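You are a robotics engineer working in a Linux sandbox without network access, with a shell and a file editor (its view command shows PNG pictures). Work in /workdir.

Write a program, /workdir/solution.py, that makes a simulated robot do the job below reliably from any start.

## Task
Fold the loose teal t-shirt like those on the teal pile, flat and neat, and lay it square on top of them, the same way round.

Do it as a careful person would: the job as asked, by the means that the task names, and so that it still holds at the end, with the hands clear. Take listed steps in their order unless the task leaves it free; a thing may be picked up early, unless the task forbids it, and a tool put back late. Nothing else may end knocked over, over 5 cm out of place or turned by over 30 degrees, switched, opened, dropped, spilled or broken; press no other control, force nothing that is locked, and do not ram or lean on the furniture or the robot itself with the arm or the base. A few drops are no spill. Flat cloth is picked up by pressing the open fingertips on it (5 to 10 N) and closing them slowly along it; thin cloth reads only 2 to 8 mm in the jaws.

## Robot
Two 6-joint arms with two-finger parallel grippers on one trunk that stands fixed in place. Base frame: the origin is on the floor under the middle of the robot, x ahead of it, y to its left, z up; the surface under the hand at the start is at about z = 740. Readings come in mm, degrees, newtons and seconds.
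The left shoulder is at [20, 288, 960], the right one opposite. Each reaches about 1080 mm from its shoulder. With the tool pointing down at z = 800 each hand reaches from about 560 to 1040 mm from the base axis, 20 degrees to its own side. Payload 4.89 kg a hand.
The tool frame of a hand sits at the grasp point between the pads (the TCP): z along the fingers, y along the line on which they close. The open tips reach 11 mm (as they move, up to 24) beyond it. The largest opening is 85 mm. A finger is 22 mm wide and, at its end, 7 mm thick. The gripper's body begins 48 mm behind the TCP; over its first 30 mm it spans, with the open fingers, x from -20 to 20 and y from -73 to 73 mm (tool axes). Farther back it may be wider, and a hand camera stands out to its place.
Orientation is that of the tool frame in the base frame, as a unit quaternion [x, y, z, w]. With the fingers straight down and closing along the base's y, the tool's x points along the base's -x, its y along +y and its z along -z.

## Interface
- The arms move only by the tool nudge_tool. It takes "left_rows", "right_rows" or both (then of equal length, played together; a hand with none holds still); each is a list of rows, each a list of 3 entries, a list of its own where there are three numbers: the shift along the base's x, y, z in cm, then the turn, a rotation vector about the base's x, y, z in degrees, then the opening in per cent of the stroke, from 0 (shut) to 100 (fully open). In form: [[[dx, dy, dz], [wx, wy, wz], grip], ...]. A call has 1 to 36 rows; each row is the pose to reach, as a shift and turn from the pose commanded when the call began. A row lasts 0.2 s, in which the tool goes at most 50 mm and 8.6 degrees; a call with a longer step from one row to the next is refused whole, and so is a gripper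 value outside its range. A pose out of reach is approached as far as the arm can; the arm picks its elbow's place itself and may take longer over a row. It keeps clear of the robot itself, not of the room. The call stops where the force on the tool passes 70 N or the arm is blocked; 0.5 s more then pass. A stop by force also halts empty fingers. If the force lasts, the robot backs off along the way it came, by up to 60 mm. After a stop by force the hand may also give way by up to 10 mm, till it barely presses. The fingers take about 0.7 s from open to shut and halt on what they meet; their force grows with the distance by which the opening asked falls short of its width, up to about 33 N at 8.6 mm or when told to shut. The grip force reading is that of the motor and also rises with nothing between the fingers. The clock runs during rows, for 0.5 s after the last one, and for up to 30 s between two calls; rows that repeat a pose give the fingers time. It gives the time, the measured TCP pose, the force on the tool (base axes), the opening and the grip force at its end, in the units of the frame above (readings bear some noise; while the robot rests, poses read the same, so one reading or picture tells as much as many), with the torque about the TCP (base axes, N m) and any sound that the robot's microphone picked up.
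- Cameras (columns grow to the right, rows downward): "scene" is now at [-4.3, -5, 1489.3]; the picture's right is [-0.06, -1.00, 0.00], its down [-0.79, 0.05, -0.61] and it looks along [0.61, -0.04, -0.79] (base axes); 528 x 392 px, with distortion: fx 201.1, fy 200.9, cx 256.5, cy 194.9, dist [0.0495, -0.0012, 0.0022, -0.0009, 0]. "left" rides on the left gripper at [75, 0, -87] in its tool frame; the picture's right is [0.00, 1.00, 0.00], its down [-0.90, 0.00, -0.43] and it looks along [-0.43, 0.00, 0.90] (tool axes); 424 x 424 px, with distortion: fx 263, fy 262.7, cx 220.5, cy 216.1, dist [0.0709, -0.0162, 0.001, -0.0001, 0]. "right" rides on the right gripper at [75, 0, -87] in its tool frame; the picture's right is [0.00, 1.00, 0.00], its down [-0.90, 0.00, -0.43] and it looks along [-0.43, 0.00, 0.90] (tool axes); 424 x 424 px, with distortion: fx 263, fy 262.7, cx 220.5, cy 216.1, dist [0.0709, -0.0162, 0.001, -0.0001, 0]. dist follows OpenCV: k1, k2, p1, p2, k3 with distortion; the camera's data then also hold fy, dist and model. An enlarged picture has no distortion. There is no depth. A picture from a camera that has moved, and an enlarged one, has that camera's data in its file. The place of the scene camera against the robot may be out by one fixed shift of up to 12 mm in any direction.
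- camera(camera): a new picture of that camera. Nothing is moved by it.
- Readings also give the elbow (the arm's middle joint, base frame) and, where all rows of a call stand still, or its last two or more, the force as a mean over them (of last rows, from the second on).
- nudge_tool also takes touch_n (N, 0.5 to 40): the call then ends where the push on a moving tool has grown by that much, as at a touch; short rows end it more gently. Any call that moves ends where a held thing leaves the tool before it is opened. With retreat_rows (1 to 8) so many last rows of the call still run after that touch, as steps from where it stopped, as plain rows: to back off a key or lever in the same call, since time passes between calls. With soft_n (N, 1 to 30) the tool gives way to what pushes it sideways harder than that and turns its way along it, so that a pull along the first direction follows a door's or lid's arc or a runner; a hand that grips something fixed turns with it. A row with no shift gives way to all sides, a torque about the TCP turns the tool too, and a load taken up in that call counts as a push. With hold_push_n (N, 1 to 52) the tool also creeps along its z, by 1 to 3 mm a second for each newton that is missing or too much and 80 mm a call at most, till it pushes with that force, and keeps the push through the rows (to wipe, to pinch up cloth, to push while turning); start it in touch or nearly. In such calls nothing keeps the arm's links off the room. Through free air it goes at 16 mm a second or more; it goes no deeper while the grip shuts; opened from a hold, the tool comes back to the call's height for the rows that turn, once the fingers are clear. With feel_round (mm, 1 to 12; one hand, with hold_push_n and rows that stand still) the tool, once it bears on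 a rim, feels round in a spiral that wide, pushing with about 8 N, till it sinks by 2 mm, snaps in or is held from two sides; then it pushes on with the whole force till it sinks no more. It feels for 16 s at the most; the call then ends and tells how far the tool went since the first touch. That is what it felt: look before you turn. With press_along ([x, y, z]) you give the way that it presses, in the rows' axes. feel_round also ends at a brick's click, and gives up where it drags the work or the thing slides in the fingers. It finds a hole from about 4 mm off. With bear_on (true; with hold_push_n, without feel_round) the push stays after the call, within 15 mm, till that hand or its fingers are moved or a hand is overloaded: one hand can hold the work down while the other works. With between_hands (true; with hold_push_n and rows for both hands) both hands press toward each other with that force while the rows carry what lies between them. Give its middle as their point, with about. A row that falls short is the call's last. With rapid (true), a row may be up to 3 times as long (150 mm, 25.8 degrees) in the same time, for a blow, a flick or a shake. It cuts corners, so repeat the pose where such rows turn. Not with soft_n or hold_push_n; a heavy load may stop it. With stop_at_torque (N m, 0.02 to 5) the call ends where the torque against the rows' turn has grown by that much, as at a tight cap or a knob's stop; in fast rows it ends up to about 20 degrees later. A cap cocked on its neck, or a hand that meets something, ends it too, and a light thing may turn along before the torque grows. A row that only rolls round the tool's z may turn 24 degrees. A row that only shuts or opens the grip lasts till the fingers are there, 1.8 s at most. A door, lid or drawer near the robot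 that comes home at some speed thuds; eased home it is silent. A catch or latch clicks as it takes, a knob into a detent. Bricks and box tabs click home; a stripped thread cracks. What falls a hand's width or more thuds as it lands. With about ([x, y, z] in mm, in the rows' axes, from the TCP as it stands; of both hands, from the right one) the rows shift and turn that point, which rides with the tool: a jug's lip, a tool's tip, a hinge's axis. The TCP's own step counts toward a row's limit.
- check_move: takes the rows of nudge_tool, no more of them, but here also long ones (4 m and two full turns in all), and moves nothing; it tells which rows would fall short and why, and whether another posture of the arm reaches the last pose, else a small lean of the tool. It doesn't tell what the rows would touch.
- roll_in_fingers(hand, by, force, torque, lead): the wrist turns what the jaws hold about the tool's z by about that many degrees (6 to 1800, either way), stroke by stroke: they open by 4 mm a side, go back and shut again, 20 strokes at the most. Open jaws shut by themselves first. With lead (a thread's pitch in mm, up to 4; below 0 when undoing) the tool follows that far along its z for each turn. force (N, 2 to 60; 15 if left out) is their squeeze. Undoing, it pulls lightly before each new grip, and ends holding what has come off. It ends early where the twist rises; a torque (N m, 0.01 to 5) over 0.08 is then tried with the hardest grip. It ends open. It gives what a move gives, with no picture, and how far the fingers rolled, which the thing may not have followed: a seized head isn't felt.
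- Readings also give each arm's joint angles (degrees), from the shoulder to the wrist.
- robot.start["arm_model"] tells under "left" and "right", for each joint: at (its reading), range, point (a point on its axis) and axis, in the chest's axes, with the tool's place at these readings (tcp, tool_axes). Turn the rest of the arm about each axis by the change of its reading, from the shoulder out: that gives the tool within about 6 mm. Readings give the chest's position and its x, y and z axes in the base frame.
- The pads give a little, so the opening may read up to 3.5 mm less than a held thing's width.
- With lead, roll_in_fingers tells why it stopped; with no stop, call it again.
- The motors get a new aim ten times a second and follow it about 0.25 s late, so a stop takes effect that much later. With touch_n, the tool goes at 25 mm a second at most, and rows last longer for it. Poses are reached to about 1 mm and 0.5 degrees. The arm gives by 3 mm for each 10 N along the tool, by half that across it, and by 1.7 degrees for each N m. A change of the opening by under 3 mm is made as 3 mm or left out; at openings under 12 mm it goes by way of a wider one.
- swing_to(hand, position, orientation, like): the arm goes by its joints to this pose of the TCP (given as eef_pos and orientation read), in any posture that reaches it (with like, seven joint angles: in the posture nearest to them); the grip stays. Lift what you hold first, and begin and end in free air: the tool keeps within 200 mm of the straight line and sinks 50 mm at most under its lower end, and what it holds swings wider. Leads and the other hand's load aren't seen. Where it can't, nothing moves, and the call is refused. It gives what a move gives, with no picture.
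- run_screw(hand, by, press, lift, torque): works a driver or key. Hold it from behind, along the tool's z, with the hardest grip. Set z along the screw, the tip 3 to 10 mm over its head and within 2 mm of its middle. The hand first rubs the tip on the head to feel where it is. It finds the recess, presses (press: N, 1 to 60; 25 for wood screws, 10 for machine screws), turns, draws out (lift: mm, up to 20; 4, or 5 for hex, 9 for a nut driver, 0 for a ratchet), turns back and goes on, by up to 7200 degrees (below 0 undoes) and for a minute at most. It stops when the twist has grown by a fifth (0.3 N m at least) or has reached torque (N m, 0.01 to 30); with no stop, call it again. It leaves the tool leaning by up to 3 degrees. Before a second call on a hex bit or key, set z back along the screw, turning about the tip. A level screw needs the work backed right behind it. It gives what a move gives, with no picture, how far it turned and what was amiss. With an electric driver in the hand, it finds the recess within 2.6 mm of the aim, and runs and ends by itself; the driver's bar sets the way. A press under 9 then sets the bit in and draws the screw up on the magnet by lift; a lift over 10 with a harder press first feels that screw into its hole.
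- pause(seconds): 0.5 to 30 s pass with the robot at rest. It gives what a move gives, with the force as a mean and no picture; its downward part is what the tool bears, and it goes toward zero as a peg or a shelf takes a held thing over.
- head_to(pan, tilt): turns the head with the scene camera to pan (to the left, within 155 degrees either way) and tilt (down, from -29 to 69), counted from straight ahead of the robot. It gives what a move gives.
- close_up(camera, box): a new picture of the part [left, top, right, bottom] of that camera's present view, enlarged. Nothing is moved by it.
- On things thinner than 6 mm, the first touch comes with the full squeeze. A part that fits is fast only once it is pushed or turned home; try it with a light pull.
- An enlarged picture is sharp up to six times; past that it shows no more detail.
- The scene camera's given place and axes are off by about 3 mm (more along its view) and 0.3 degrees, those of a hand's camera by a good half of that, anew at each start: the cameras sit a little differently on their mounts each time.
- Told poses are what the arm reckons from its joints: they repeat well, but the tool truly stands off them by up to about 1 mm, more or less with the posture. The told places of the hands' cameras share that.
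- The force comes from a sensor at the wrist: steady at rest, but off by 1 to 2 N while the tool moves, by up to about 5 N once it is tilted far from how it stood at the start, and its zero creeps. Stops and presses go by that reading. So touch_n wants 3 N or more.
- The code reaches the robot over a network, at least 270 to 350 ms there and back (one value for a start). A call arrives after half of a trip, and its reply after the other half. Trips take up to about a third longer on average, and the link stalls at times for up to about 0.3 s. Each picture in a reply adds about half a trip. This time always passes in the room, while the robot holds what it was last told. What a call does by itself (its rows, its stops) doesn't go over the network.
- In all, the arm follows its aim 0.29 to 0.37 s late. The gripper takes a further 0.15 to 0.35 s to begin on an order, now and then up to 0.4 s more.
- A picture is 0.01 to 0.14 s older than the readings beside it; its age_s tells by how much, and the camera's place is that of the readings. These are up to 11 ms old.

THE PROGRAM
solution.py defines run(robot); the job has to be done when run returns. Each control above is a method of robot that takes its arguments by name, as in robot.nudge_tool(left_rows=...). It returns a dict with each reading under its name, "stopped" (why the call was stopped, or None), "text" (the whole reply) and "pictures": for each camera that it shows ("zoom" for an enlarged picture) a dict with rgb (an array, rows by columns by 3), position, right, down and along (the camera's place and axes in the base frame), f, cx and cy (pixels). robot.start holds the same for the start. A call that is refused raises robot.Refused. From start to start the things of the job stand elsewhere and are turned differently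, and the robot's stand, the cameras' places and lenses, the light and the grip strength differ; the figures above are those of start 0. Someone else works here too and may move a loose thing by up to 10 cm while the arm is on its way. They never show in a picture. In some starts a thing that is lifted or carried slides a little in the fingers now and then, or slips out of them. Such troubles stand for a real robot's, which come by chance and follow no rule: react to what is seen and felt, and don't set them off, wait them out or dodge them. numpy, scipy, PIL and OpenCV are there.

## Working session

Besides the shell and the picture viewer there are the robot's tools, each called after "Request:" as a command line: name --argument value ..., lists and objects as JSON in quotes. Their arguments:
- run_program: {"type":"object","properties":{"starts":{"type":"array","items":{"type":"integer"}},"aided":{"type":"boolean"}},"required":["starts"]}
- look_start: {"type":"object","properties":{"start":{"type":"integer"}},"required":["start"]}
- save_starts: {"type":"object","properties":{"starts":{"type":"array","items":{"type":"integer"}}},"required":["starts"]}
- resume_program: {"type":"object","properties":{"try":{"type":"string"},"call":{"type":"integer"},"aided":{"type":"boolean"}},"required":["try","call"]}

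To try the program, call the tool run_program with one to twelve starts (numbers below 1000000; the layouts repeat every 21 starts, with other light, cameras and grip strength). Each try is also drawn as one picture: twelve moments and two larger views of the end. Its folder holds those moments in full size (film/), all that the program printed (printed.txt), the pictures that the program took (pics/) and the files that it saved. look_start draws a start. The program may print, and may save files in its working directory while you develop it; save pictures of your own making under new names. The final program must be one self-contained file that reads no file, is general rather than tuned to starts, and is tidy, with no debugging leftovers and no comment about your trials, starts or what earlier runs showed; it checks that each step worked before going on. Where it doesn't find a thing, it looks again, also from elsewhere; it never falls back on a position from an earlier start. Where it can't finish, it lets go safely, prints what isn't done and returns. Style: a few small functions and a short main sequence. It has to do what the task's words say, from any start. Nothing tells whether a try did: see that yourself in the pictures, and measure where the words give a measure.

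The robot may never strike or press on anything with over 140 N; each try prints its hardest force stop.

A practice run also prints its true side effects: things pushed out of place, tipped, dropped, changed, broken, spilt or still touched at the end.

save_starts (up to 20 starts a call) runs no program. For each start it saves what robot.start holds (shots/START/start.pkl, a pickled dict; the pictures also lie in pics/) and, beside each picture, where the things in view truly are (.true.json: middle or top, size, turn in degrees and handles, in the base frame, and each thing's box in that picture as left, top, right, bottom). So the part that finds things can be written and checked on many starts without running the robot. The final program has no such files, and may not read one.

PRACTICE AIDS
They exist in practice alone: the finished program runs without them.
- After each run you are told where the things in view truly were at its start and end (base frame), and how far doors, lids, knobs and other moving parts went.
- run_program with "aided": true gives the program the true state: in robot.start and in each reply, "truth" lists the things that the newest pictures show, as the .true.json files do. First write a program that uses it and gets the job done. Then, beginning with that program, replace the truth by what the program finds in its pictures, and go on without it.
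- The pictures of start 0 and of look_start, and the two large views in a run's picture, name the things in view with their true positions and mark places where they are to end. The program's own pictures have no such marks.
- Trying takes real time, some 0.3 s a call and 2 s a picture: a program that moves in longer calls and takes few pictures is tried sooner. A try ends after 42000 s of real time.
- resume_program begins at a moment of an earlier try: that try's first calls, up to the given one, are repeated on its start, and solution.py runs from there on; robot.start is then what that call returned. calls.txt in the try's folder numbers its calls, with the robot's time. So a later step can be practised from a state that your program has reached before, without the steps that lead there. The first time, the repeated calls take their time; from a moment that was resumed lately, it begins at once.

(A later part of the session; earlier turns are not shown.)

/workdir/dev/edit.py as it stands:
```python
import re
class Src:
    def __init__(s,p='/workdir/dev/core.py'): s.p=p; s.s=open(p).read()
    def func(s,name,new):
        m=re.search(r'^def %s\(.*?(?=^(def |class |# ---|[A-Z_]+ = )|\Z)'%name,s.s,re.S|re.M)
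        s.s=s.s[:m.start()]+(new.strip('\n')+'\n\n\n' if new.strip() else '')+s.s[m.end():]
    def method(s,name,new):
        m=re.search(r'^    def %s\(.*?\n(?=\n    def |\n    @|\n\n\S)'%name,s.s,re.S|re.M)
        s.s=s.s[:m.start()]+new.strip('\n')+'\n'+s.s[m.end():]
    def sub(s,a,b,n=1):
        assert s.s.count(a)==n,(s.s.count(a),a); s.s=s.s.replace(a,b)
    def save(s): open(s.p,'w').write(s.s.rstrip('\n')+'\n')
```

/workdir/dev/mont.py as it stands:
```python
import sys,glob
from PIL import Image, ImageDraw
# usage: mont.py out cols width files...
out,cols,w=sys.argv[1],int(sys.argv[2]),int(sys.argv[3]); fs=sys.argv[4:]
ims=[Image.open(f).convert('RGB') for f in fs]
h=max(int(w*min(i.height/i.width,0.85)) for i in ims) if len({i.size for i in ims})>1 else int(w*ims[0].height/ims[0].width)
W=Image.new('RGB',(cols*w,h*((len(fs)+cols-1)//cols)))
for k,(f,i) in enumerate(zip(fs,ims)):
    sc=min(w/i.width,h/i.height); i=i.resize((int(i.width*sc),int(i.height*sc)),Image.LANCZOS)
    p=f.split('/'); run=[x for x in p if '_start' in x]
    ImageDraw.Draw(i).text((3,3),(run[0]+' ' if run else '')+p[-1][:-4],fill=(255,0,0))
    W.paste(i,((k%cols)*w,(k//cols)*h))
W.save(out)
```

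Request:
run_program --starts '[0,1,2,6,8,9,11,14,17,18,105,126]' --aided true

```text
start 0: the program ran to its end; ended at 180 s after 70 calls; force stops 0; side effects: none; picture: runs/005_start0/film.png
truly, at the start (base frame, mm): loose teal t-shirt middle [519.0, -47.0, 781.0], its own corners (two of the hem, then the upper outer ends) [[406.0, 40.0, 742.0], [526.0, -30.0, 741.0], [412.0, -90.0, 743.0], [481.0, 51.0, 741.0]], the middle of its top edge [648.0, -103.0, 749.0], 13% lying open; folded teal t-shirt middle [542.0, -496.0, 769.0], turned -72.0 degrees; folded teal t-shirt middle [553.0, -488.0, 749.0], turned -75.0 degrees
truly, at the end (base frame, mm): loose teal t-shirt middle [634.0, 220.0, 757.0], its own corners (two of the hem, then the upper outer ends) [[526.0, 295.0, 777.0], [745.0, 391.0, 741.0], [708.0, 20.0, 762.0], [613.0, 220.0, 754.0]], the middle of its top edge [556.0, -18.0, 742.0], 35% lying open

start 1: the program ran to its end; ended at 115 s after 53 calls; force stops 0; side effects: none; picture: runs/005_start1/film.png
truly, at the start (base frame, mm): loose teal t-shirt middle [648.0, -296.0, 781.0], its own corners (two of the hem, then the upper outer ends) [[511.0, -254.0, 742.0], [648.0, -277.0, 741.0], [563.0, -374.0, 743.0], [577.0, -218.0, 741.0]], the middle of its top edge [788.0, -303.0, 749.0], 13% lying open; folded teal t-shirt middle [649.0, -605.0, 769.0], turned -99.0 degrees; folded teal t-shirt middle [665.0, -604.0, 749.0], turned -101.0 degrees
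truly, at the end (base frame, mm): loose teal t-shirt middle [740.0, -53.0, 754.0], its own corners (two of the hem, then the upper outer ends) [[828.0, 236.0, 780.0], [593.0, 251.0, 742.0], [685.0, -145.0, 784.0], [725.0, -232.0, 765.0]], the middle of its top edge [757.0, -251.0, 742.0], 43% lying open

start 2: the program ran to its end; ended at 139 s after 53 calls; force stops 0; side effects: gig tee is still touched; picture: runs/005_start2/film.png
truly, at the start (base frame, mm): loose teal t-shirt middle [586.0, 104.0, 781.0], its own corners (two of the hem, then the upper outer ends) [[445.0, 125.0, 742.0], [583.0, 123.0, 741.0], [514.0, 15.0, 743.0], [505.0, 171.0, 741.0]], the middle of its top edge [726.0, 118.0, 749.0], 13% lying open; folded teal t-shirt middle [541.0, -251.0, 769.0], turned -94.0 degrees; folded teal t-shirt middle [558.0, -253.0, 749.0], turned -97.0 degrees
truly, at the end (base frame, mm): loose teal t-shirt middle [602.0, 360.0, 753.0], its own corners (two of the hem, then the upper outer ends) [[419.0, 638.0, 742.0], [840.0, 661.0, 754.0], [848.0, 216.0, 826.0], [318.0, 205.0, 743.0]], the middle of its top edge [577.0, 314.0, 746.0], 66% lying open; grey key cover middle [565.0, 700.0, 747.0], turned 0.0 degrees; red piano case middle [581.0, 932.0, 766.0], turned -90.0 degrees
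FAILED Trouble('a move was cut short (out of reach)')

start 6: the program ran to its end; ended at 161 s after 64 calls; force stops 0; side effects: gig tee is still touched; picture: runs/005_start6/film.png
truly, at the start (base frame, mm): loose teal t-shirt middle [507.0, 25.0, 781.0], its own corners (two of the hem, then the upper outer ends) [[367.0, 51.0, 742.0], [505.0, 43.0, 741.0], [431.0, -62.0, 743.0], [428.0, 95.0, 741.0]], the middle of its top edge [647.0, 34.0, 749.0], 13% lying open; folded teal t-shirt middle [424.0, -448.0, 769.0], turned -83.0 degrees; folded teal t-shirt middle [438.0, -435.0, 749.0], turned -86.0 degrees
truly, at the end (base frame, mm): loose teal t-shirt middle [289.0, 242.0, 1051.0], its own corners (two of the hem, then the upper outer ends) [[328.0, 458.0, 771.0], [256.0, 489.0, 1164.0], [262.0, 105.0, 1388.0], [332.0, 80.0, 745.0]], the middle of its top edge [197.0, 129.0, 1062.0], 13% lying open
FAILED Trouble('the left hand cannot reach [819. 445. 693.]')

start 8: the program ran to its end; ended at 56 s after 30 calls; force stops 0; side effects: gig tee is still touched; picture: runs/005_start8/film.png
truly, at the start (base frame, mm): loose teal t-shirt middle [776.0, -107.0, 781.0], its own corners (two of the hem, then the upper outer ends) [[669.0, -13.0, 742.0], [784.0, -90.0, 741.0], [667.0, -144.0, 743.0], [744.0, -7.0, 741.0]], the middle of its top edge [901.0, -171.0, 749.0], 13% lying open; folded teal t-shirt middle [749.0, -502.0, 769.0], turned -75.0 degrees; folded teal t-shirt middle [761.0, -492.0, 749.0], turned -77.0 degrees
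truly, at the end (base frame, mm): loose teal t-shirt middle [359.0, 324.0, 498.0], its own corners (two of the hem, then the upper outer ends) [[338.0, 350.0, 907.0], [406.0, 412.0, 518.0], [343.0, 271.0, 166.0], [409.0, 279.0, 389.0]], the middle of its top edge [372.0, 317.0, 242.0], 6% lying open
FAILED Trouble('the loose shirt is not in sight')

start 9: the program ran to its end; ended at 81 s after 42 calls; force stops 0; side effects: gig tee is still touched; picture: runs/005_start9/film.png
truly, at the start (base frame, mm): loose teal t-shirt middle [703.0, -138.0, 781.0], its own corners (two of the hem, then the upper outer ends) [[596.0, -44.0, 742.0], [711.0, -122.0, 741.0], [593.0, -174.0, 743.0], [671.0, -38.0, 741.0]], the middle of its top edge [828.0, -203.0, 749.0], 13% lying open; folded teal t-shirt middle [811.0, -473.0, 769.0], turned -95.0 degrees; folded teal t-shirt middle [827.0, -475.0, 749.0], turned -97.0 degrees
truly, at the end (base frame, mm): loose teal t-shirt middle [721.0, -10.0, 1433.0], its own corners (two of the hem, then the upper outer ends) [[651.0, 38.0, 1418.0], [675.0, -8.0, 1624.0], [694.0, -6.0, 1663.0], [705.0, 56.0, 1055.0]], the middle of its top edge [689.0, 18.0, 1326.0], 7% lying open
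FAILED Trouble('the lowest corner of the shirt could not be taken')

start 11: the program ran to its end; ended at 143 s after 53 calls; force stops 1, the hardest at 79 N; side effects: gig tee is still touched; picture: runs/005_start11/film.png
truly, at the start (base frame, mm): loose teal t-shirt middle [490.0, -112.0, 781.0], its own corners (two of the hem, then the upper outer ends) [[364.0, -45.0, 742.0], [494.0, -94.0, 741.0], [391.0, -172.0, 743.0], [436.0, -22.0, 741.0]], the middle of its top edge [626.0, -147.0, 749.0], 13% lying open; folded teal t-shirt middle [561.0, -574.0, 769.0], turned -79.0 degrees; folded teal t-shirt middle [574.0, -560.0, 749.0], turned -82.0 degrees
truly, at the end (base frame, mm): loose teal t-shirt middle [580.0, 86.0, 758.0], its own corners (two of the hem, then the upper outer ends) [[387.0, 402.0, 742.0], [809.0, 372.0, 753.0], [807.0, -88.0, 868.0], [310.0, -78.0, 741.0]], the middle of its top edge [511.0, -16.0, 753.0], 60% lying open; grey key cover middle [465.0, 500.0, 747.0], turned 0.0 degrees
FAILED Trouble('a move was cut short (stopped in row 24 (left hand): the force on the tool passed its limit at 79 N (the readings are from after the stop); the commanded pose is now the measured one)')

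start 14: the program ran to its end; ended at 64 s after 30 calls; force stops 0; side effects: gig tee is still touched; picture: runs/005_start14/film.png
truly, at the start (base frame, mm): loose teal t-shirt middle [716.0, -364.0, 781.0], its own corners (two of the hem, then the upper outer ends) [[588.0, -303.0, 742.0], [719.0, -346.0, 741.0], [621.0, -429.0, 743.0], [658.0, -277.0, 741.0]], the middle of its top edge [854.0, -392.0, 749.0], 13% lying open
truly, at the end (base frame, mm): loose teal t-shirt middle [331.0, 228.0, 496.0], its own corners (two of the hem, then the upper outer ends) [[310.0, 245.0, 906.0], [385.0, 186.0, 508.0], [281.0, 210.0, 163.0], [342.0, 164.0, 385.0]], the middle of its top edge [360.0, 222.0, 246.0], 6% lying open; grey key cover middle [715.0, 350.0, 747.0], turned 0.0 degrees
FAILED Trouble('the loose shirt is not in sight')

start 17: the program ran to its end; ended at 126 s after 55 calls; force stops 0; side effects: none; picture: runs/005_start17/film.png
truly, at the start (base frame, mm): loose teal t-shirt middle [602.0, -391.0, 781.0], its own corners (two of the hem, then the upper outer ends) [[476.0, -324.0, 742.0], [605.0, -373.0, 741.0], [504.0, -452.0, 743.0], [547.0, -301.0, 741.0]], the middle of its top edge [738.0, -424.0, 749.0], 13% lying open; folded teal t-shirt middle [531.0, -759.0, 769.0], turned -78.0 degrees; folded teal t-shirt middle [544.0, -746.0, 749.0], turned -80.0 degrees
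truly, at the end (base frame, mm): loose teal t-shirt middle [622.0, -183.0, 754.0], its own corners (two of the hem, then the upper outer ends) [[685.0, 116.0, 752.0], [503.0, 139.0, 742.0], [593.0, -290.0, 791.0], [628.0, -382.0, 777.0]], the middle of its top edge [619.0, -390.0, 744.0], 44% lying open

start 18: the program ran to its end; ended at 125 s after 52 calls; force stops 0; side effects: gig tee is still touched; picture: runs/005_start18/film.png
truly, at the start (base frame, mm): loose teal t-shirt middle [557.0, 32.0, 781.0], its own corners (two of the hem, then the upper outer ends) [[424.0, 82.0, 742.0], [558.0, 51.0, 741.0], [468.0, -41.0, 743.0], [492.0, 114.0, 741.0]], the middle of its top edge [697.0, 17.0, 749.0], 13% lying open; folded teal t-shirt middle [489.0, -365.0, 769.0], turned -84.0 degrees; folded teal t-shirt middle [503.0, -353.0, 749.0], turned -86.0 degrees
truly, at the end (base frame, mm): loose teal t-shirt middle [280.0, 292.0, 1052.0], its own corners (two of the hem, then the upper outer ends) [[293.0, 515.0, 760.0], [259.0, 554.0, 1163.0], [271.0, 183.0, 1373.0], [268.0, 208.0, 741.0]], the middle of its top edge [337.0, 163.0, 1030.0], 9% lying open
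FAILED Trouble('the left hand cannot reach [819. 522. 671.]')

start 105: the program ran to its end; ended at 28 s after 19 calls; force stops 0; side effects: none; picture: runs/005_start105/film.png
truly, at the start (base frame, mm): loose teal t-shirt middle [519.0, -47.0, 781.0], its own corners (two of the hem, then the upper outer ends) [[406.0, 40.0, 742.0], [526.0, -30.0, 741.0], [412.0, -90.0, 743.0], [481.0, 50.0, 741.0]], the middle of its top edge [648.0, -103.0, 749.0], 13% lying open; folded teal t-shirt middle [542.0, -496.0, 769.0], turned -72.0 degrees; folded teal t-shirt middle [553.0, -489.0, 749.0], turned -75.0 degrees
truly, at the end (base frame, mm): loose teal t-shirt middle [519.0, -47.0, 781.0], its own corners (two of the hem, then the upper outer ends) [[406.0, 40.0, 742.0], [526.0, -30.0, 741.0], [412.0, -90.0, 743.0], [481.0, 50.0, 741.0]], the middle of its top edge [648.0, -103.0, 749.0], 13% lying open
False

start 126: the program ran to its end; ended at 28 s after 19 calls; force stops 0; side effects: gig tee is still touched; picture: runs/005_start126/film.png
truly, at the start (base frame, mm): loose teal t-shirt middle [519.0, -47.0, 781.0], its own corners (two of the hem, then the upper outer ends) [[406.0, 40.0, 742.0], [526.0, -30.0, 741.0], [412.0, -90.0, 743.0], [481.0, 51.0, 741.0]], the middle of its top edge [648.0, -103.0, 749.0], 13% lying open; folded teal t-shirt middle [542.0, -496.0, 769.0], turned -72.0 degrees; folded teal t-shirt middle [553.0, -488.0, 749.0], turned -75.0 degrees
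truly, at the end (base frame, mm): loose teal t-shirt middle [522.0, -24.0, 778.0], its own corners (two of the hem, then the upper outer ends) [[405.0, 42.0, 742.0], [526.0, -28.0, 741.0], [412.0, -90.0, 744.0], [481.0, 52.0, 741.0]], the middle of its top edge [648.0, -103.0, 750.0], 13% lying open
False
```

```bash
cd /workdir; cut -c1-260 runs/005_start17/log.txt; ls runs/005_start17
```

```text
[0 0s 0] table (-27.194443, Table(near=275, far=995, right=-1030, left=160))
[1 2s 4]   . l[488, -102, 1230, 9, -11, 0] w85.1 F[0.4, 0.3, 0.1] r[585, -689, 1230, 0, 0, 0] w85.1 F[0.0, -0.2, -0.1]
[3 2s 8] pile Frame([ 511. -760.],11.4) Frame([ 531. -755.],11.5) 0.65
[5 8s 18]   . l[423, -283, 1000, -11, -17, 0] w85.1 F[0.0, -0.6, 0.7] r[430, -401, 1151, 0, 0, 0] w85.1 F[0.1, -0.3, -0.2]
[6 8s 20] tip [ 470. -335.] [ 472.5 -332.5]
[7 11s 49]   . l[490, -336, 765, 0, 0, -12] w50.0 F[0.2, 0.3, 0.4] r[430, -401, 1151, 0, 0, 0] w85.1 F[-0.2, -0.1, 0.2]
[8 13s 165]   . l[491, -336, 766, 0, 0, -12] w6.5 F[0.8, 0.3, 7.1] r[430, -401, 1151, 0, 0, 0] w85.1 F[-0.1, -0.1, 0.3]
[9 21s 484]   . l[599, 0, 1719, 79, -42, -28] w5.9 F[-0.9, 1.5, 0.6] r[625, -239, 963, 22, 66, 71] w85.1 F[-0.5, -2.0, 0.7]
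[12 24s 630]   . l[599, 0, 1719, 79, -42, -28] w5.9 F[-1.0, 1.4, 0.9] r[553, -77, 1086, 48, 57, 50] w85.1 F[-1.1, -2.9, 0.2]
[13 24s 644] lowest [ 637.2   22.4 1085.9] [ 617.8    6.7 1080.6]
[13 24s 644]     T {'centre': [635, -11, 1459], 'corners': [[568, 32, 1175], [570, -80, 1311], [697, -46, 1434], [680, 35, 1426]], 'top_z': 1755.0, 'own_corners': [[619, -8, 1701], [598, -23, 1357], [617, 39, 1065], [588, -36, 1668]], 'lies_open': 0.05, 'neck'
[14 27s 727]   . l[599, 0, 1719, 79, -42, -28] w5.9 F[-1.1, 1.5, 1.1] r[619, 9, 1081, 48, 57, 50] w85.1 F[-1.2, -3.2, 0.4]
[15 31s 938]   . l[599, 0, 1719, 79, -42, -28] w5.9 F[-1.5, 1.3, 0.6] r[619, 9, 1080, 48, 57, 50] w2.0 F[-1.1, -2.8, 0.6]
[16 31s 962] took
[16 31s 962]     T {'centre': [634, -9, 1459], 'corners': [[568, 37, 1175], [568, -80, 1311], [692, -47, 1453], [678, 37, 1426]], 'top_z': 1755.0, 'own_corners': [[619, -8, 1701], [596, -22, 1358], [626, 40, 1068], [588, -36, 1668]], 'lies_open': 0.05, 'neck':
[16 31s 962] span 638.68
[17 38s 1320]   . l[600, 287, 1245, 39, -46, -50] w5.9 F[-0.6, 1.0, 2.3] r[600, 0, 1723, 79, 42, 28] w2.0 F[-1.9, -4.0, -1.1]
[18 40s 1399]   . l[600, 287, 1244, 39, -46, -50] w85.1 F[-0.3, 0.6, 2.0] r[600, 0, 1723, 79, 42, 28] w2.0 F[-1.6, -4.1, -1.3]
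[19 44s 1523]   . l[625, 240, 963, 23, -65, -71] w85.1 F[-1.1, 0.0, 2.2] r[600, 0, 1723, 80, 42, 28] w2.0 F[-1.7, -3.8, -1.2]
[22 47s 1619]   . l[608, 138, 1005, 48, -57, -49] w85.1 F[-1.0, 1.1, 2.1] r[600, 0, 1723, 80, 42, 28] w2.0 F[-1.7, -4.1, -1.3]
[23 47s 1630] lowest [ 691.4   38.8 1005.7] [ 686.6   44.1 1006.3]
[23 47s 1630]     T {'centre': [618, 18, 1332], 'corners': [[515, 38, 1092], [629, -74, 1139], [714, 69, 1171], [566, 89, 1223]], 'top_z': 1746.0, 'own_corners': [[690, 45, 974], [554, 84, 1225], [634, 11, 1714], [547, 30, 1053]], 'lies_open': 0.07, 'neck': [6
[24 50s 1691]   . l[687, 42, 1006, 48, -57, -50] w85.1 F[-0.4, 0.6, 2.5] r[600, 0, 1723, 80, 43, 28] w2.0 F[-2.0, -3.9, -1.2]
[25 52s 1759]   . l[688, 42, 1006, 48, -57, -50] w2.3 F[-0.6, 1.0, 2.0] r[600, 0, 1723, 80, 42, 28] w2.0 F[-2.0, -3.8, -1.1]
[26 52s 1769] took
[26 52s 1769]     T {'centre': [619, 19, 1332], 'corners': [[516, 38, 1092], [616, -73, 1144], [715, 61, 1164], [567, 89, 1223]], 'top_z': 1746.0, 'own_corners': [[684, 39, 974], [554, 83, 1225], [634, 12, 1714], [548, 31, 1053]], 'lies_open': 0.07, 'neck': [6
[26 52s 1769] span 723.54
[27 58s 1916]   . l[700, 202, 1371, 19, -23, -50] w2.9 F[0.1, 0.0, 0.5] r[700, -506, 1370, 20, 23, 50] w2.0 F[-1.0, 0.0, -0.5]
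[28 58s 1927] diagonal [  0  30 120 185 425 480 475 470 470 460 440 415 390 355 325 270 130  40] 1940.75 169.06 268.75
[28 58s 1927]     T {'centre': [711, -145, 1179], 'corners': [[681, 217, 1348], [700, -507, 1354], [735, -478, 1300], [731, 183, 1353]], 'top_z': 1400.0, 'own_corners': [[681, 217, 1348], [684, -56, 1053], [719, -488, 1333], [696, 12, 883]], 'lies_open': 0.15,
[29 62s 2034]   . l[320, 173, 930, 0, 0, -50] w2.3 F[0.3, -0.1, -0.3] r[319, -446, 900, -6, 10, 50] w2.0 F[0.5, 0.1, 0.3]
[30 64s 2104]   . l[320, 173, 930, 0, 0, -50] w2.3 F[0.0, -0.1, 0.5] r[319, -446, 900, -6, 10, 50] w85.1 F[0.1, 0.1, 0.2]
[31 68s 2223]   . l[320, 173, 930, 0, 0, -50] w2.3 F[0.1, 0.1, -0.5] r[590, -57, 1040, 6, 0, 0] w85.1 F[0.1, -0.3, -0.4]
[32 68s 2234] cuff [639.9 -57.5] [697.5  45. ] -137.62
[32 68s 2234]     T {'centre': [435, -130, 763], 'corners': [[307, -492, 753], [525, -400, 753], [699, 44, 750], [296, 194, 921]], 'top_z': 954.0, 'own_corners': [[296, 194, 921], [491, -26, 742], [323, -473, 749], [699, 17, 741]], 'lies_open': 0.49, 'neck': [
[33 71s 2330]   . l[320, 173, 930, 0, 0, -50] w2.3 F[-0.2, -0.1, -0.1] r[677, 27, 766, 0, 0, 42] w45.2 F[0.2, -0.4, 0.6]
[34 75s 2490]   . l[320, 173, 930, 0, 0, -50] w2.3 F[-0.3, 0.3, -0.4] r[678, 27, 766, 0, 0, 42] w4.0 F[-0.5, 1.0, 7.7]
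[35 81s 2742]   . l[500, 128, 1404, 0, 0, -70] w2.9 F[-0.3, -2.4, 0.3] r[499, -383, 1523, 24, 0, 70] w4.0 F[-0.5, 1.9, -1.8]
[36 81s 2757] hanging
[36 81s 2757]     T {'centre': [499, -192, 1193], 'corners': [[486, 157, 1395], [498, -418, 995], [588, -411, 1212], [522, 151, 1017]], 'top_z': 1517.0, 'own_corners': [[486, 157, 1395], [509, 151, 1004], [494, -265, 840], [511, -381, 1500]], 'lies_open': 0.1,
[37 85s 2875]   . l[271, 129, 1394, 0, 0, -70] w2.9 F[0.0, -2.5, 0.3] r[270, -384, 1517, 5, 4, 70] w4.0 F[-0.2, 2.1, -1.2]
[38 90s 3118]   . l[838, 128, 831, 12, 21, -70] w2.9 F[-1.0, -2.1, 0.8] r[839, -383, 953, 0, 0, 70] w4.0 F[-0.1, 3.2, -0.3]
[41 90s 3175] laid Frame([ 674. -568.],90.0)
[41 90s 3175]     T {'centre': [664, -188, 777], 'corners': [[528, 152, 742], [364, -330, 752], [851, -398, 909], [834, 153, 821]], 'top_z': 945.0, 'own_corners': [[826, 160, 830], [553, 142, 742], [351, -272, 753], [841, -379, 926]], 'lies_open': 0.63, 'neck'
[42 95s 3294]   . l[738, 129, 779, 6, 0, -70] w2.9 F[-0.5, -2.4, 0.0] r[616, -385, 780, 0, 0, 70] w4.0 F[1.8, 2.7, 2.8]
[43 95s 3309] flap
[43 95s 3309]     T {'centre': [624, -189, 751], 'corners': [[356, -321, 746], [746, -431, 758], [789, 142, 752], [528, 152, 742]], 'top_z': 804.0, 'own_corners': [[726, 158, 769], [553, 142, 742], [351, -272, 753], [618, -382, 754]], 'lies_open': 0.52, 'neck'
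[44 98s 3403]   . l[739, 130, 780, 6, 0, -70] w34.7 F[-0.2, 0.1, 0.4] r[616, -386, 780, 0, 0, 70] w34.7 F[-0.1, 0.1, 0.2]
[45 102s 3457]   . l[524, 17, 1200, 1, 0, 0] w84.8 F[-0.4, -0.4, -0.2] r[524, -428, 1199, 1, 0, 0] w85.1 F[0.2, -0.1, -0.2]
[47 102s 3460] one side Frame([ 595. -585.],84.7) 0.56 [  0.3 811.6]
[47 102s 3460]     T {'centre': [621, -193, 750], 'corners': [[363, -330, 751], [746, -433, 757], [783, 138, 742], [528, 152, 742]], 'top_z': 796.0, 'own_corners': [[754, 91, 752], [553, 142, 742], [351, -272, 753], [621, -388, 777]], 'lies_open': 0.52, 'neck'
[47 102s 3460] holds {'left': array([698.7, 113.2]), 'right': array([297.4, 268.1])}
[48 106s 3478]   . l[547, 122, 765, 0, 0, -52] w44.8 F[-0.3, -0.2, 1.0] r[356, -264, 766, 0, 1, -19] w45.2 F[-0.4, -0.3, 0.6]
[49 114s 3684]   . l[547, 121, 766, 0, 0, -52] w2.9 F[0.1, 0.0, 3.3] r[356, -264, 766, 0, 0, -19] w5.6 F[-1.3, -1.0, 17.1]
[50 119s 3837]   . l[483, 128, 778, 0, 0, -69] w2.0 F[0.3, -0.4, 0.2] r[600, -287, 780, 0, 0, 70] w5.6 F[-1.1, 0.0, 2.1]
[51 119s 3847] flap
[51 119s 3847]     T {'centre': [624, -182, 753], 'corners': [[475, 157, 752], [510, -382, 744], [752, -425, 756], [705, 169, 744]], 'top_z': 790.0, 'own_corners': [[684, 116, 752], [500, 137, 742], [597, -296, 755], [628, -382, 776]], 'lies_open': 0.43, 'neck
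[52 121s 3907]   . l[483, 127, 778, 0, 0, -69] w35.3 F[0.0, -0.3, 0.4] r[600, -287, 779, 0, 0, 70] w35.3 F[0.1, -0.1, 1.6]
[53 125s 3960]   . l[598, -2, 1200, 1, 0, 0] w84.8 F[-0.1, 0.2, -0.1] r[558, -445, 1200, 1, 0, 0] w85.1 F[0.0, 0.0, -0.2]
[55 125s 3963] both sides Frame([ 667. -575.],96.9) [  0.6 332.1]
[55 125s 3963]     T {'centre': [622, -183, 754], 'corners': [[478, 156, 756], [510, -387, 742], [752, -425, 756], [705, 169, 744]], 'top_z': 801.0, 'own_corners': [[685, 116, 752], [503, 139, 742], [593, -290, 791], [628, -382, 777]], 'lies_open': 0.44, 'neck
[55 125s 3963] state
[55 125s 3963] END ok
calls.txt
film
film.png
log.txt
pics
printed.txt
s002_left.pkl
s003_right.pkl
s006_left.pkl
s010_scene.pkl
s011_right.pkl
s013_right.pkl
s016_right.pkl
s020_scene.pkl
s021_left.pkl
s023_left.pkl
s026_left.pkl
s028_scene.pkl
s032_right.pkl
s036_scene.pkl
s039_scene.pkl
s040_left.pkl
s041_right.pkl
s043_scene.pkl
s046_left.pkl
s047_right.pkl
s051_scene.pkl
s054_left.pkl
s055_right.pkl
solution.py
state.pkl
v006_tip.png
v032_cuff.png
v047_one_side.png
v055_both_sides.png
```

View /workdir/runs/005_start17/film.png

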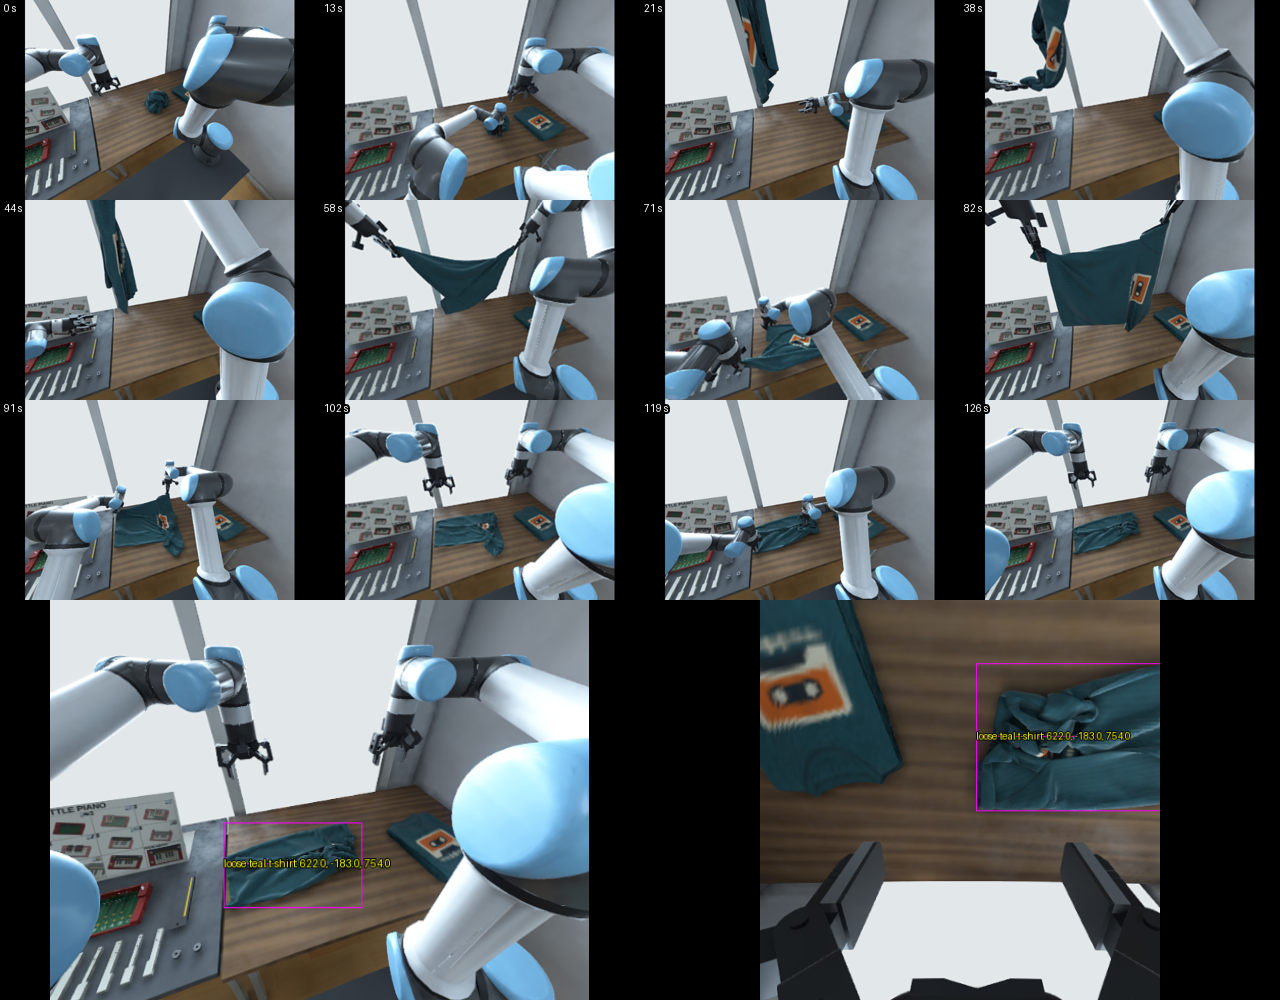

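```bash
cd /workdir
for s in 0 1 2 6 8 9 11 14 18 105; do echo "== $s"; grep -v "  \. \|    T " runs/005_start$s/log.txt | grep -v "^ \|took\|table\|pile \|flap\|^$" | cut -c1-170; grep -m2 "  \. " runs/005_start$s/log.txt >/dev/null; sed -n 's/^\[8 .*\(w[0-9.]* F[^]]*]\) r.*/first grip \1/p' runs/005_start$s/log.txt; done
```

```text
== 0
[6 7s 19] tip [407.5  35. ] [405.   32.5]
[13 25s 708] lowest [ 642.7   43.8 1100.8] [ 620.9   33.7 1086.4]
[16 34s 1151] span 635.54
[23 51s 1862] lowest [ 649.9  -59.9 1010.2] [ 635.7  -55.3 1000.8]
[26 60s 2142] span 725.86
[28 65s 2348] diagonal [  0  50 100 155 415 440 440 435 430 420 405 385 370 330 290 245 160  30] 1660.75 139.69 244.06
[32 76s 2729] cuff [640.  133.5] [655. 255.] -137.39
[36 93s 3362] hanging
[41 102s 3613] laid Frame([ 654. -286.],90.0)
[47 114s 3835] one side Frame([ 456. -377.],65.2) 8.69 [   0.  1009.2]
[47 114s 3835] holds {'left': array([637.1, 224.6]), 'right': array([328.8, 240.5])}
[51 132s 4205] hanging
[56 141s 4421] laid Frame([ 654. -286.],90.0)
[62 152s 4574] one side Frame([ 601. -298.],86.3) 0.00 [ 79.9 918.8]
[62 152s 4575] holds {'left': array([682.4, 233.9]), 'right': array([499.6, 294.8])}
[70 178s 5122] both sides Frame([ 616. -296.],85.9) [  0.  612.6]
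[70 178s 5122] state
[70 178s 5122] END ok
first grip w5.9 F[1.1, -0.7, 7.7]
== 1
[6 7s 24] tip [ 507.5 -250. ] [ 510. -275.]
[13 24s 590] lowest [ 667.4  -57.2 1030.9] [ 622.9 -124.9 1016.8]
[21 37s 1107] lowest [ 658.7  -53.7 1031.8] [ 645.4  -94.7 1030.6]
[24 43s 1304] span 700.53
[26 47s 1481] diagonal [  0  35 105 175 360 450 450 445 450 440 430 415 400 355 310 250 135  25] 1697.75 153.44 295.62
[30 57s 1879] cuff [639.6  52.3] [730. 140.] -141.06
[34 70s 2380] hanging
[39 79s 2792] laid Frame([ 779. -420.],90.0)
[45 89s 3146] one side Frame([ 719. -461.],86.9) 3.38 [  0.  827.4]
[45 89s 3146] holds {'left': array([694.9, 130.9]), 'right': array([334.9, 240.4])}
[53 114s 3803] both sides Frame([ 761. -456.],93.0) [  1.7 380.5]
[53 114s 3803] state
[53 114s 3803] END ok
first grip w5.6 F[0.2, -2.4, 7.0]
== 2
[6 8s 22] tip [445.  112.5] [445.  112.5]
[13 29s 825] lowest [ 641.3   40.9 1086.6] [ 625.2   24.2 1081.2]
[16 34s 1095] span 641.06
[23 51s 1845] lowest [ 660.3    5.1 1035.9] [ 648.6   14.2 1026.4]
[26 59s 2189] span 698.98
[28 64s 2416] diagonal [  0  40 110 180 240 480 485 475 470 460 445 430 410 390 340 315 210] 1867.25 156.88 336.25
[32 74s 2792] cuff [640.  221.2] [722.5 305. ] -140.41
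[36 90s 3369] hanging
[41 100s 3597] laid Frame([674. -85.],90.0)
[47 111s 3815] one side Frame([ 600. -126.],85.5) 9.44 [  0. 822.]
[47 111s 3815] holds {'left': array([703.1, 124.1]), 'right': array([306.4, 250.7])}
[51 129s 4182] hanging
[53 139s 4408] END Traceback (most recent call last):
core.Trouble: a move was cut short (out of reach)
first grip w6.4 F[0.2, 1.6, 7.5]
== 6
[6 8s 23] tip [367.5  40. ] [367.5  42.5]
[13 29s 851] lowest [ 641.4   52.3 1096.3] [ 622.6   43.2 1075.2]
[16 38s 1264] span 646.93
[23 56s 1948] lowest [ 645.9  -43.5 1010.3] [ 634.8  -35.  1001.6]
[26 61s 2115] span 724.14
[28 67s 2341] diagonal [  0  10  60 180 205 215 260 275 245 215 180 155 150 125 100  75  35  25] 769.50 130.94 78.12
[35 83s 3022] lowest [ 644.1  -37.3 1040.8] [ 614.3  -72.6 1035.9]
[38 88s 3191] span 691.27
[40 93s 3328] diagonal [  0  30  95 165 435 430 420 415 405 395 385 365 350 280 235 170  85] 1463.00 167.81 226.56
[44 103s 3589] cuff [639.9 137.9] [657.5 265. ] -138.16
[48 120s 4047] hanging
[53 129s 4285] laid Frame([ 654. -243.],90.0)
[59 140s 4525] one side Frame([ 579. -332.],86.5) 15.19 [   3.4 1122.9]
[59 140s 4525] holds {'left': array([687.8,  87.6]), 'right': array([368.4, 247.6])}
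[63 158s 4867] hanging
[64 161s 4923] END Traceback (most recent call last):
core.Trouble: the left hand cannot reach [819. 445. 693.]
first grip w6.4 F[-0.1, -0.7, 6.6]
== 8
[6 7s 21] tip [657.5 -20. ] [657.5 -27.5]
[13 23s 542] lowest [ 734.7  -65.  1006.1] [ 686.8 -116.   995.8]
[21 37s 928] lowest [ 741.   -48.4 1011.3] [ 719.9  -82.6 1010.9]
[24 41s 1135] span 674.55
[26 46s 1314] diagonal [  0  70 135 200 420 460 450 440 445 435 420 400 395 335 300 225  55] 1725.00 180.00 311.56
[30 56s 1684] END Traceback (most recent call last):
core.Trouble: the loose shirt is not in sight
first grip w3.5 F[-1.5, 1.0, 8.7]
== 9
[6 8s 24] tip [587.5 -52.5] [ 592.5 -157.5]
[8 10s 31] tip [ 592.5 -157.5] [ 592.5 -160. ]
[15 32s 982] lowest [ 701.5   44.9 1086.7] [ 686.5   38.6 1080.6]
[23 46s 1607] lowest [ 709.3   53.7 1091.6] [ 691.5   37.8 1085.9]
[31 60s 2119] lowest [ 709.8   52.1 1091.8] [ 692.    43.9 1085.9]
[39 74s 2684] lowest [ 709.8   51.1 1091.1] [ 693.6   45.4 1085.9]
[42 80s 2975] END Traceback (most recent call last):
core.Trouble: the lowest corner of the shirt could not be taken
== 11
[6 7s 19] tip [360. -50.] [360.  -52.5]
[13 30s 858] lowest [ 642.9   53.5 1090.4] [ 623.6   19.7 1081.8]
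[16 39s 1301] span 639.52
[23 56s 1991] lowest [ 672.1   36.8 1015.3] [ 665.2   27.7 1010.4]
[26 61s 2136] span 715.71
[28 66s 2302] diagonal [  0  90 155 220 455 485 480 475 465 455 440 420 400 355 310 245  70   0] 1945.75 207.50 263.12
[32 77s 2732] cuff [639.2  87.7] [717.5 170. ] -143.43
[36 94s 3343] hanging
[41 104s 3597] laid Frame([ 654. -369.],90.0)
[47 114s 3820] one side Frame([ 602. -395.],88.2) 9.25 [  2.9 713.4]
[47 114s 3820] holds {'left': array([713.3, 122.6]), 'right': array([298.9, 274.7])}
[51 133s 4177] hanging
[53 143s 4379] END Traceback (most recent call last):
core.Trouble: a move was cut short (stopped in row 24 (left hand): the force on the tool passed its limit at 79 N (the readings are from after the stop); the commanded po
first grip w6.5 F[0.8, 1.0, 5.1]
== 14
[6 8s 20] tip [ 587.5 -307.5] [ 585. -325.]
[13 30s 733] lowest [ 698.1  -65.5 1035.8] [ 650.8 -123.  1021.4]
[21 44s 1266] lowest [ 696.9  -36.3 1035.6] [ 685.8  -82.  1031. ]
[24 49s 1441] span 680.02
[26 53s 1631] diagonal [  0  70 135 200 395 445 440 430 430 420 405 390 375 325 290 200  30] 1650.75 185.94 298.12
[30 63s 1988] END Traceback (most recent call last):
core.Trouble: the loose shirt is not in sight
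first grip w6.1 F[-0.9, 1.4, 6.3]
== 18
[6 8s 23] tip [417.5  72.5] [420.   72.5]
[13 29s 830] lowest [ 650.2   37.5 1084. ] [ 639.4   27.9 1076.7]
[16 35s 1162] span 645.85
[23 51s 1887] lowest [ 684.6  -58.9 1060.8] [ 673.6  -57.5 1041. ]
[26 56s 2056] span 689.20
[28 61s 2303] diagonal [  0  45 115 185 460 465 460 455 450 440 425 405 385 330 290 225  30] 1760.75 186.25 292.81
[32 72s 2747] cuff [640.1 182.9] [662.5 290. ] -141.69
[36 84s 3239] hanging
[41 93s 3517] laid Frame([ 654. -150.],90.0)
[47 104s 3748] one side Frame([ 629. -193.],91.3) 5.12 [  0.  972.8]
[47 104s 3748] holds {'left': array([671.7,  66.4]), 'right': array([342.6, 226.8])}
[51 121s 4128] hanging
[52 124s 4190] END Traceback (most recent call last):
core.Trouble: the left hand cannot reach [819. 522. 671.]
first grip w6.5 F[0.9, 1.2, 7.3]
== 105
[4 5s 16] empty 0.00
[10 19s 70] pinched
[13 21s 77] moved
[16 24s 86] moved
[19 27s 95] moved
[19 27s 95] END ok
first grip w85.2 F[-1.4, 1.4, -0.8]
```

```bash
cd /workdir; cat > dev/pick.py <<'E'
"""pick.py run label camera offset [nth] -> picture files taken at (call of the label + offset)"""
import sys,glob,re
run,label,cam=sys.argv[1:4]; nth=[int(x) for x in sys.argv[4:]]
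for d in sorted(glob.glob(f'/workdir/runs/{run}*'),key=lambda d:(d[:17],int(re.findall(r'start(\d+)',d)[0]))):
    ns=[int(m.group(1)) for m in (re.match(r'\[(\d+) \S+ \S+\] '+label,l) for l in open(d+'/log.txt')) if m]
    for i,n in enumerate(ns):
        if nth and i not in nth and i-len(ns) not in nth: continue
        fs=[f for f in sorted(glob.glob(f'{d}/pics/*_{cam}.png')) if int(f.split('/')[-1][:3])<=n]
        if fs: print(fs[-1])
E
ls runs/005_start17/pics | head -20; python dev/mont.py /tmp/a.png 4 480 $(python dev/pick.py 005 hanging scene)
```

```text
000_left.json
000_left.png
000_right.json
000_right.png
000_scene.json
000_scene.png
002_left.json
002_left.png
003_right.json
003_right.png
007_left.json
007_left.png
013_scene.json
013_scene.png
014_right.json
014_right.png
016_right.json
016_right.png
020_right.json
020_right.png
```

View /tmp/a.png

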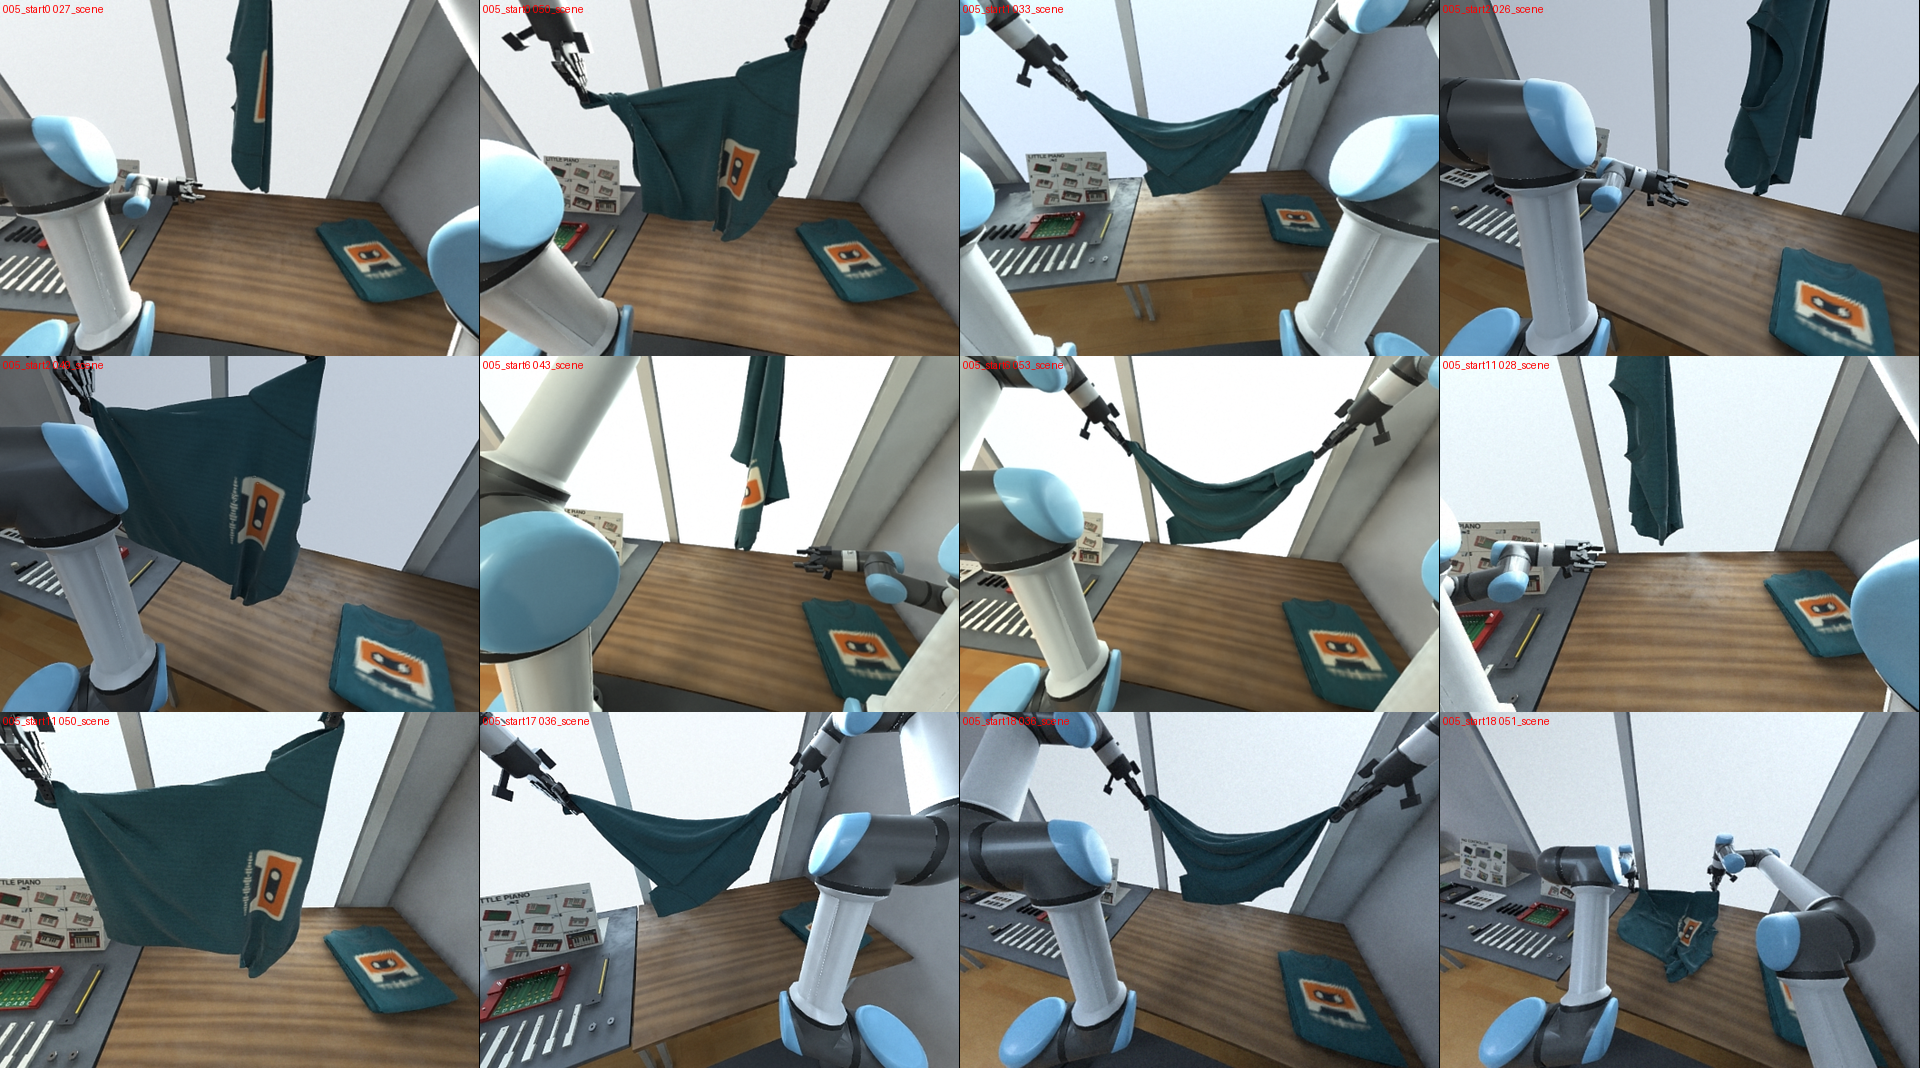

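```bash
cd /workdir; python - <<'E'
s=open('dev/pick.py').read()
s=s.replace("glob.glob(f'{d}/pics/*_{cam}.png')) if int(f.split('/')[-1][:3])<=n]","glob.glob(f'{d}/s*_{cam}.pkl')) if int(f.split('/')[-1][1:4])<=n]")
open('dev/pick.py','w').write(s)
s=open('dev/mont.py').read()
s=s.replace("ims=[Image.open(f).convert('RGB') for f in fs]","""import pickle,os,numpy as np
sys.path.insert(0,'/workdir/dev')
def load(f):
    im=Image.fromarray(pickle.load(open(f,'rb'))[0]['rgb']) if f.endswith('pkl') else Image.open(f).convert('RGB')
    im=im.point(lambda v:int(255*(v/255)**0.7))
    if os.environ.get('CROP'):
        c=[float(x) for x in os.environ['CROP'].split(',')]; im=im.crop((c[0]*im.width,c[1]*im.height,c[2]*im.width,c[3]*im.height))
    return im
ims=[load(f) for f in fs]""")
open('dev/mont.py','w').write(s)
E
CROP=.15,0,.85,.8 python dev/mont.py /tmp/a.png 4 400 $(python dev/pick.py 005 hanging scene); python dev/mont.py /tmp/b.png 4 450 runs/005_start*/v*_cuff.png
```

```text
(no output)
```

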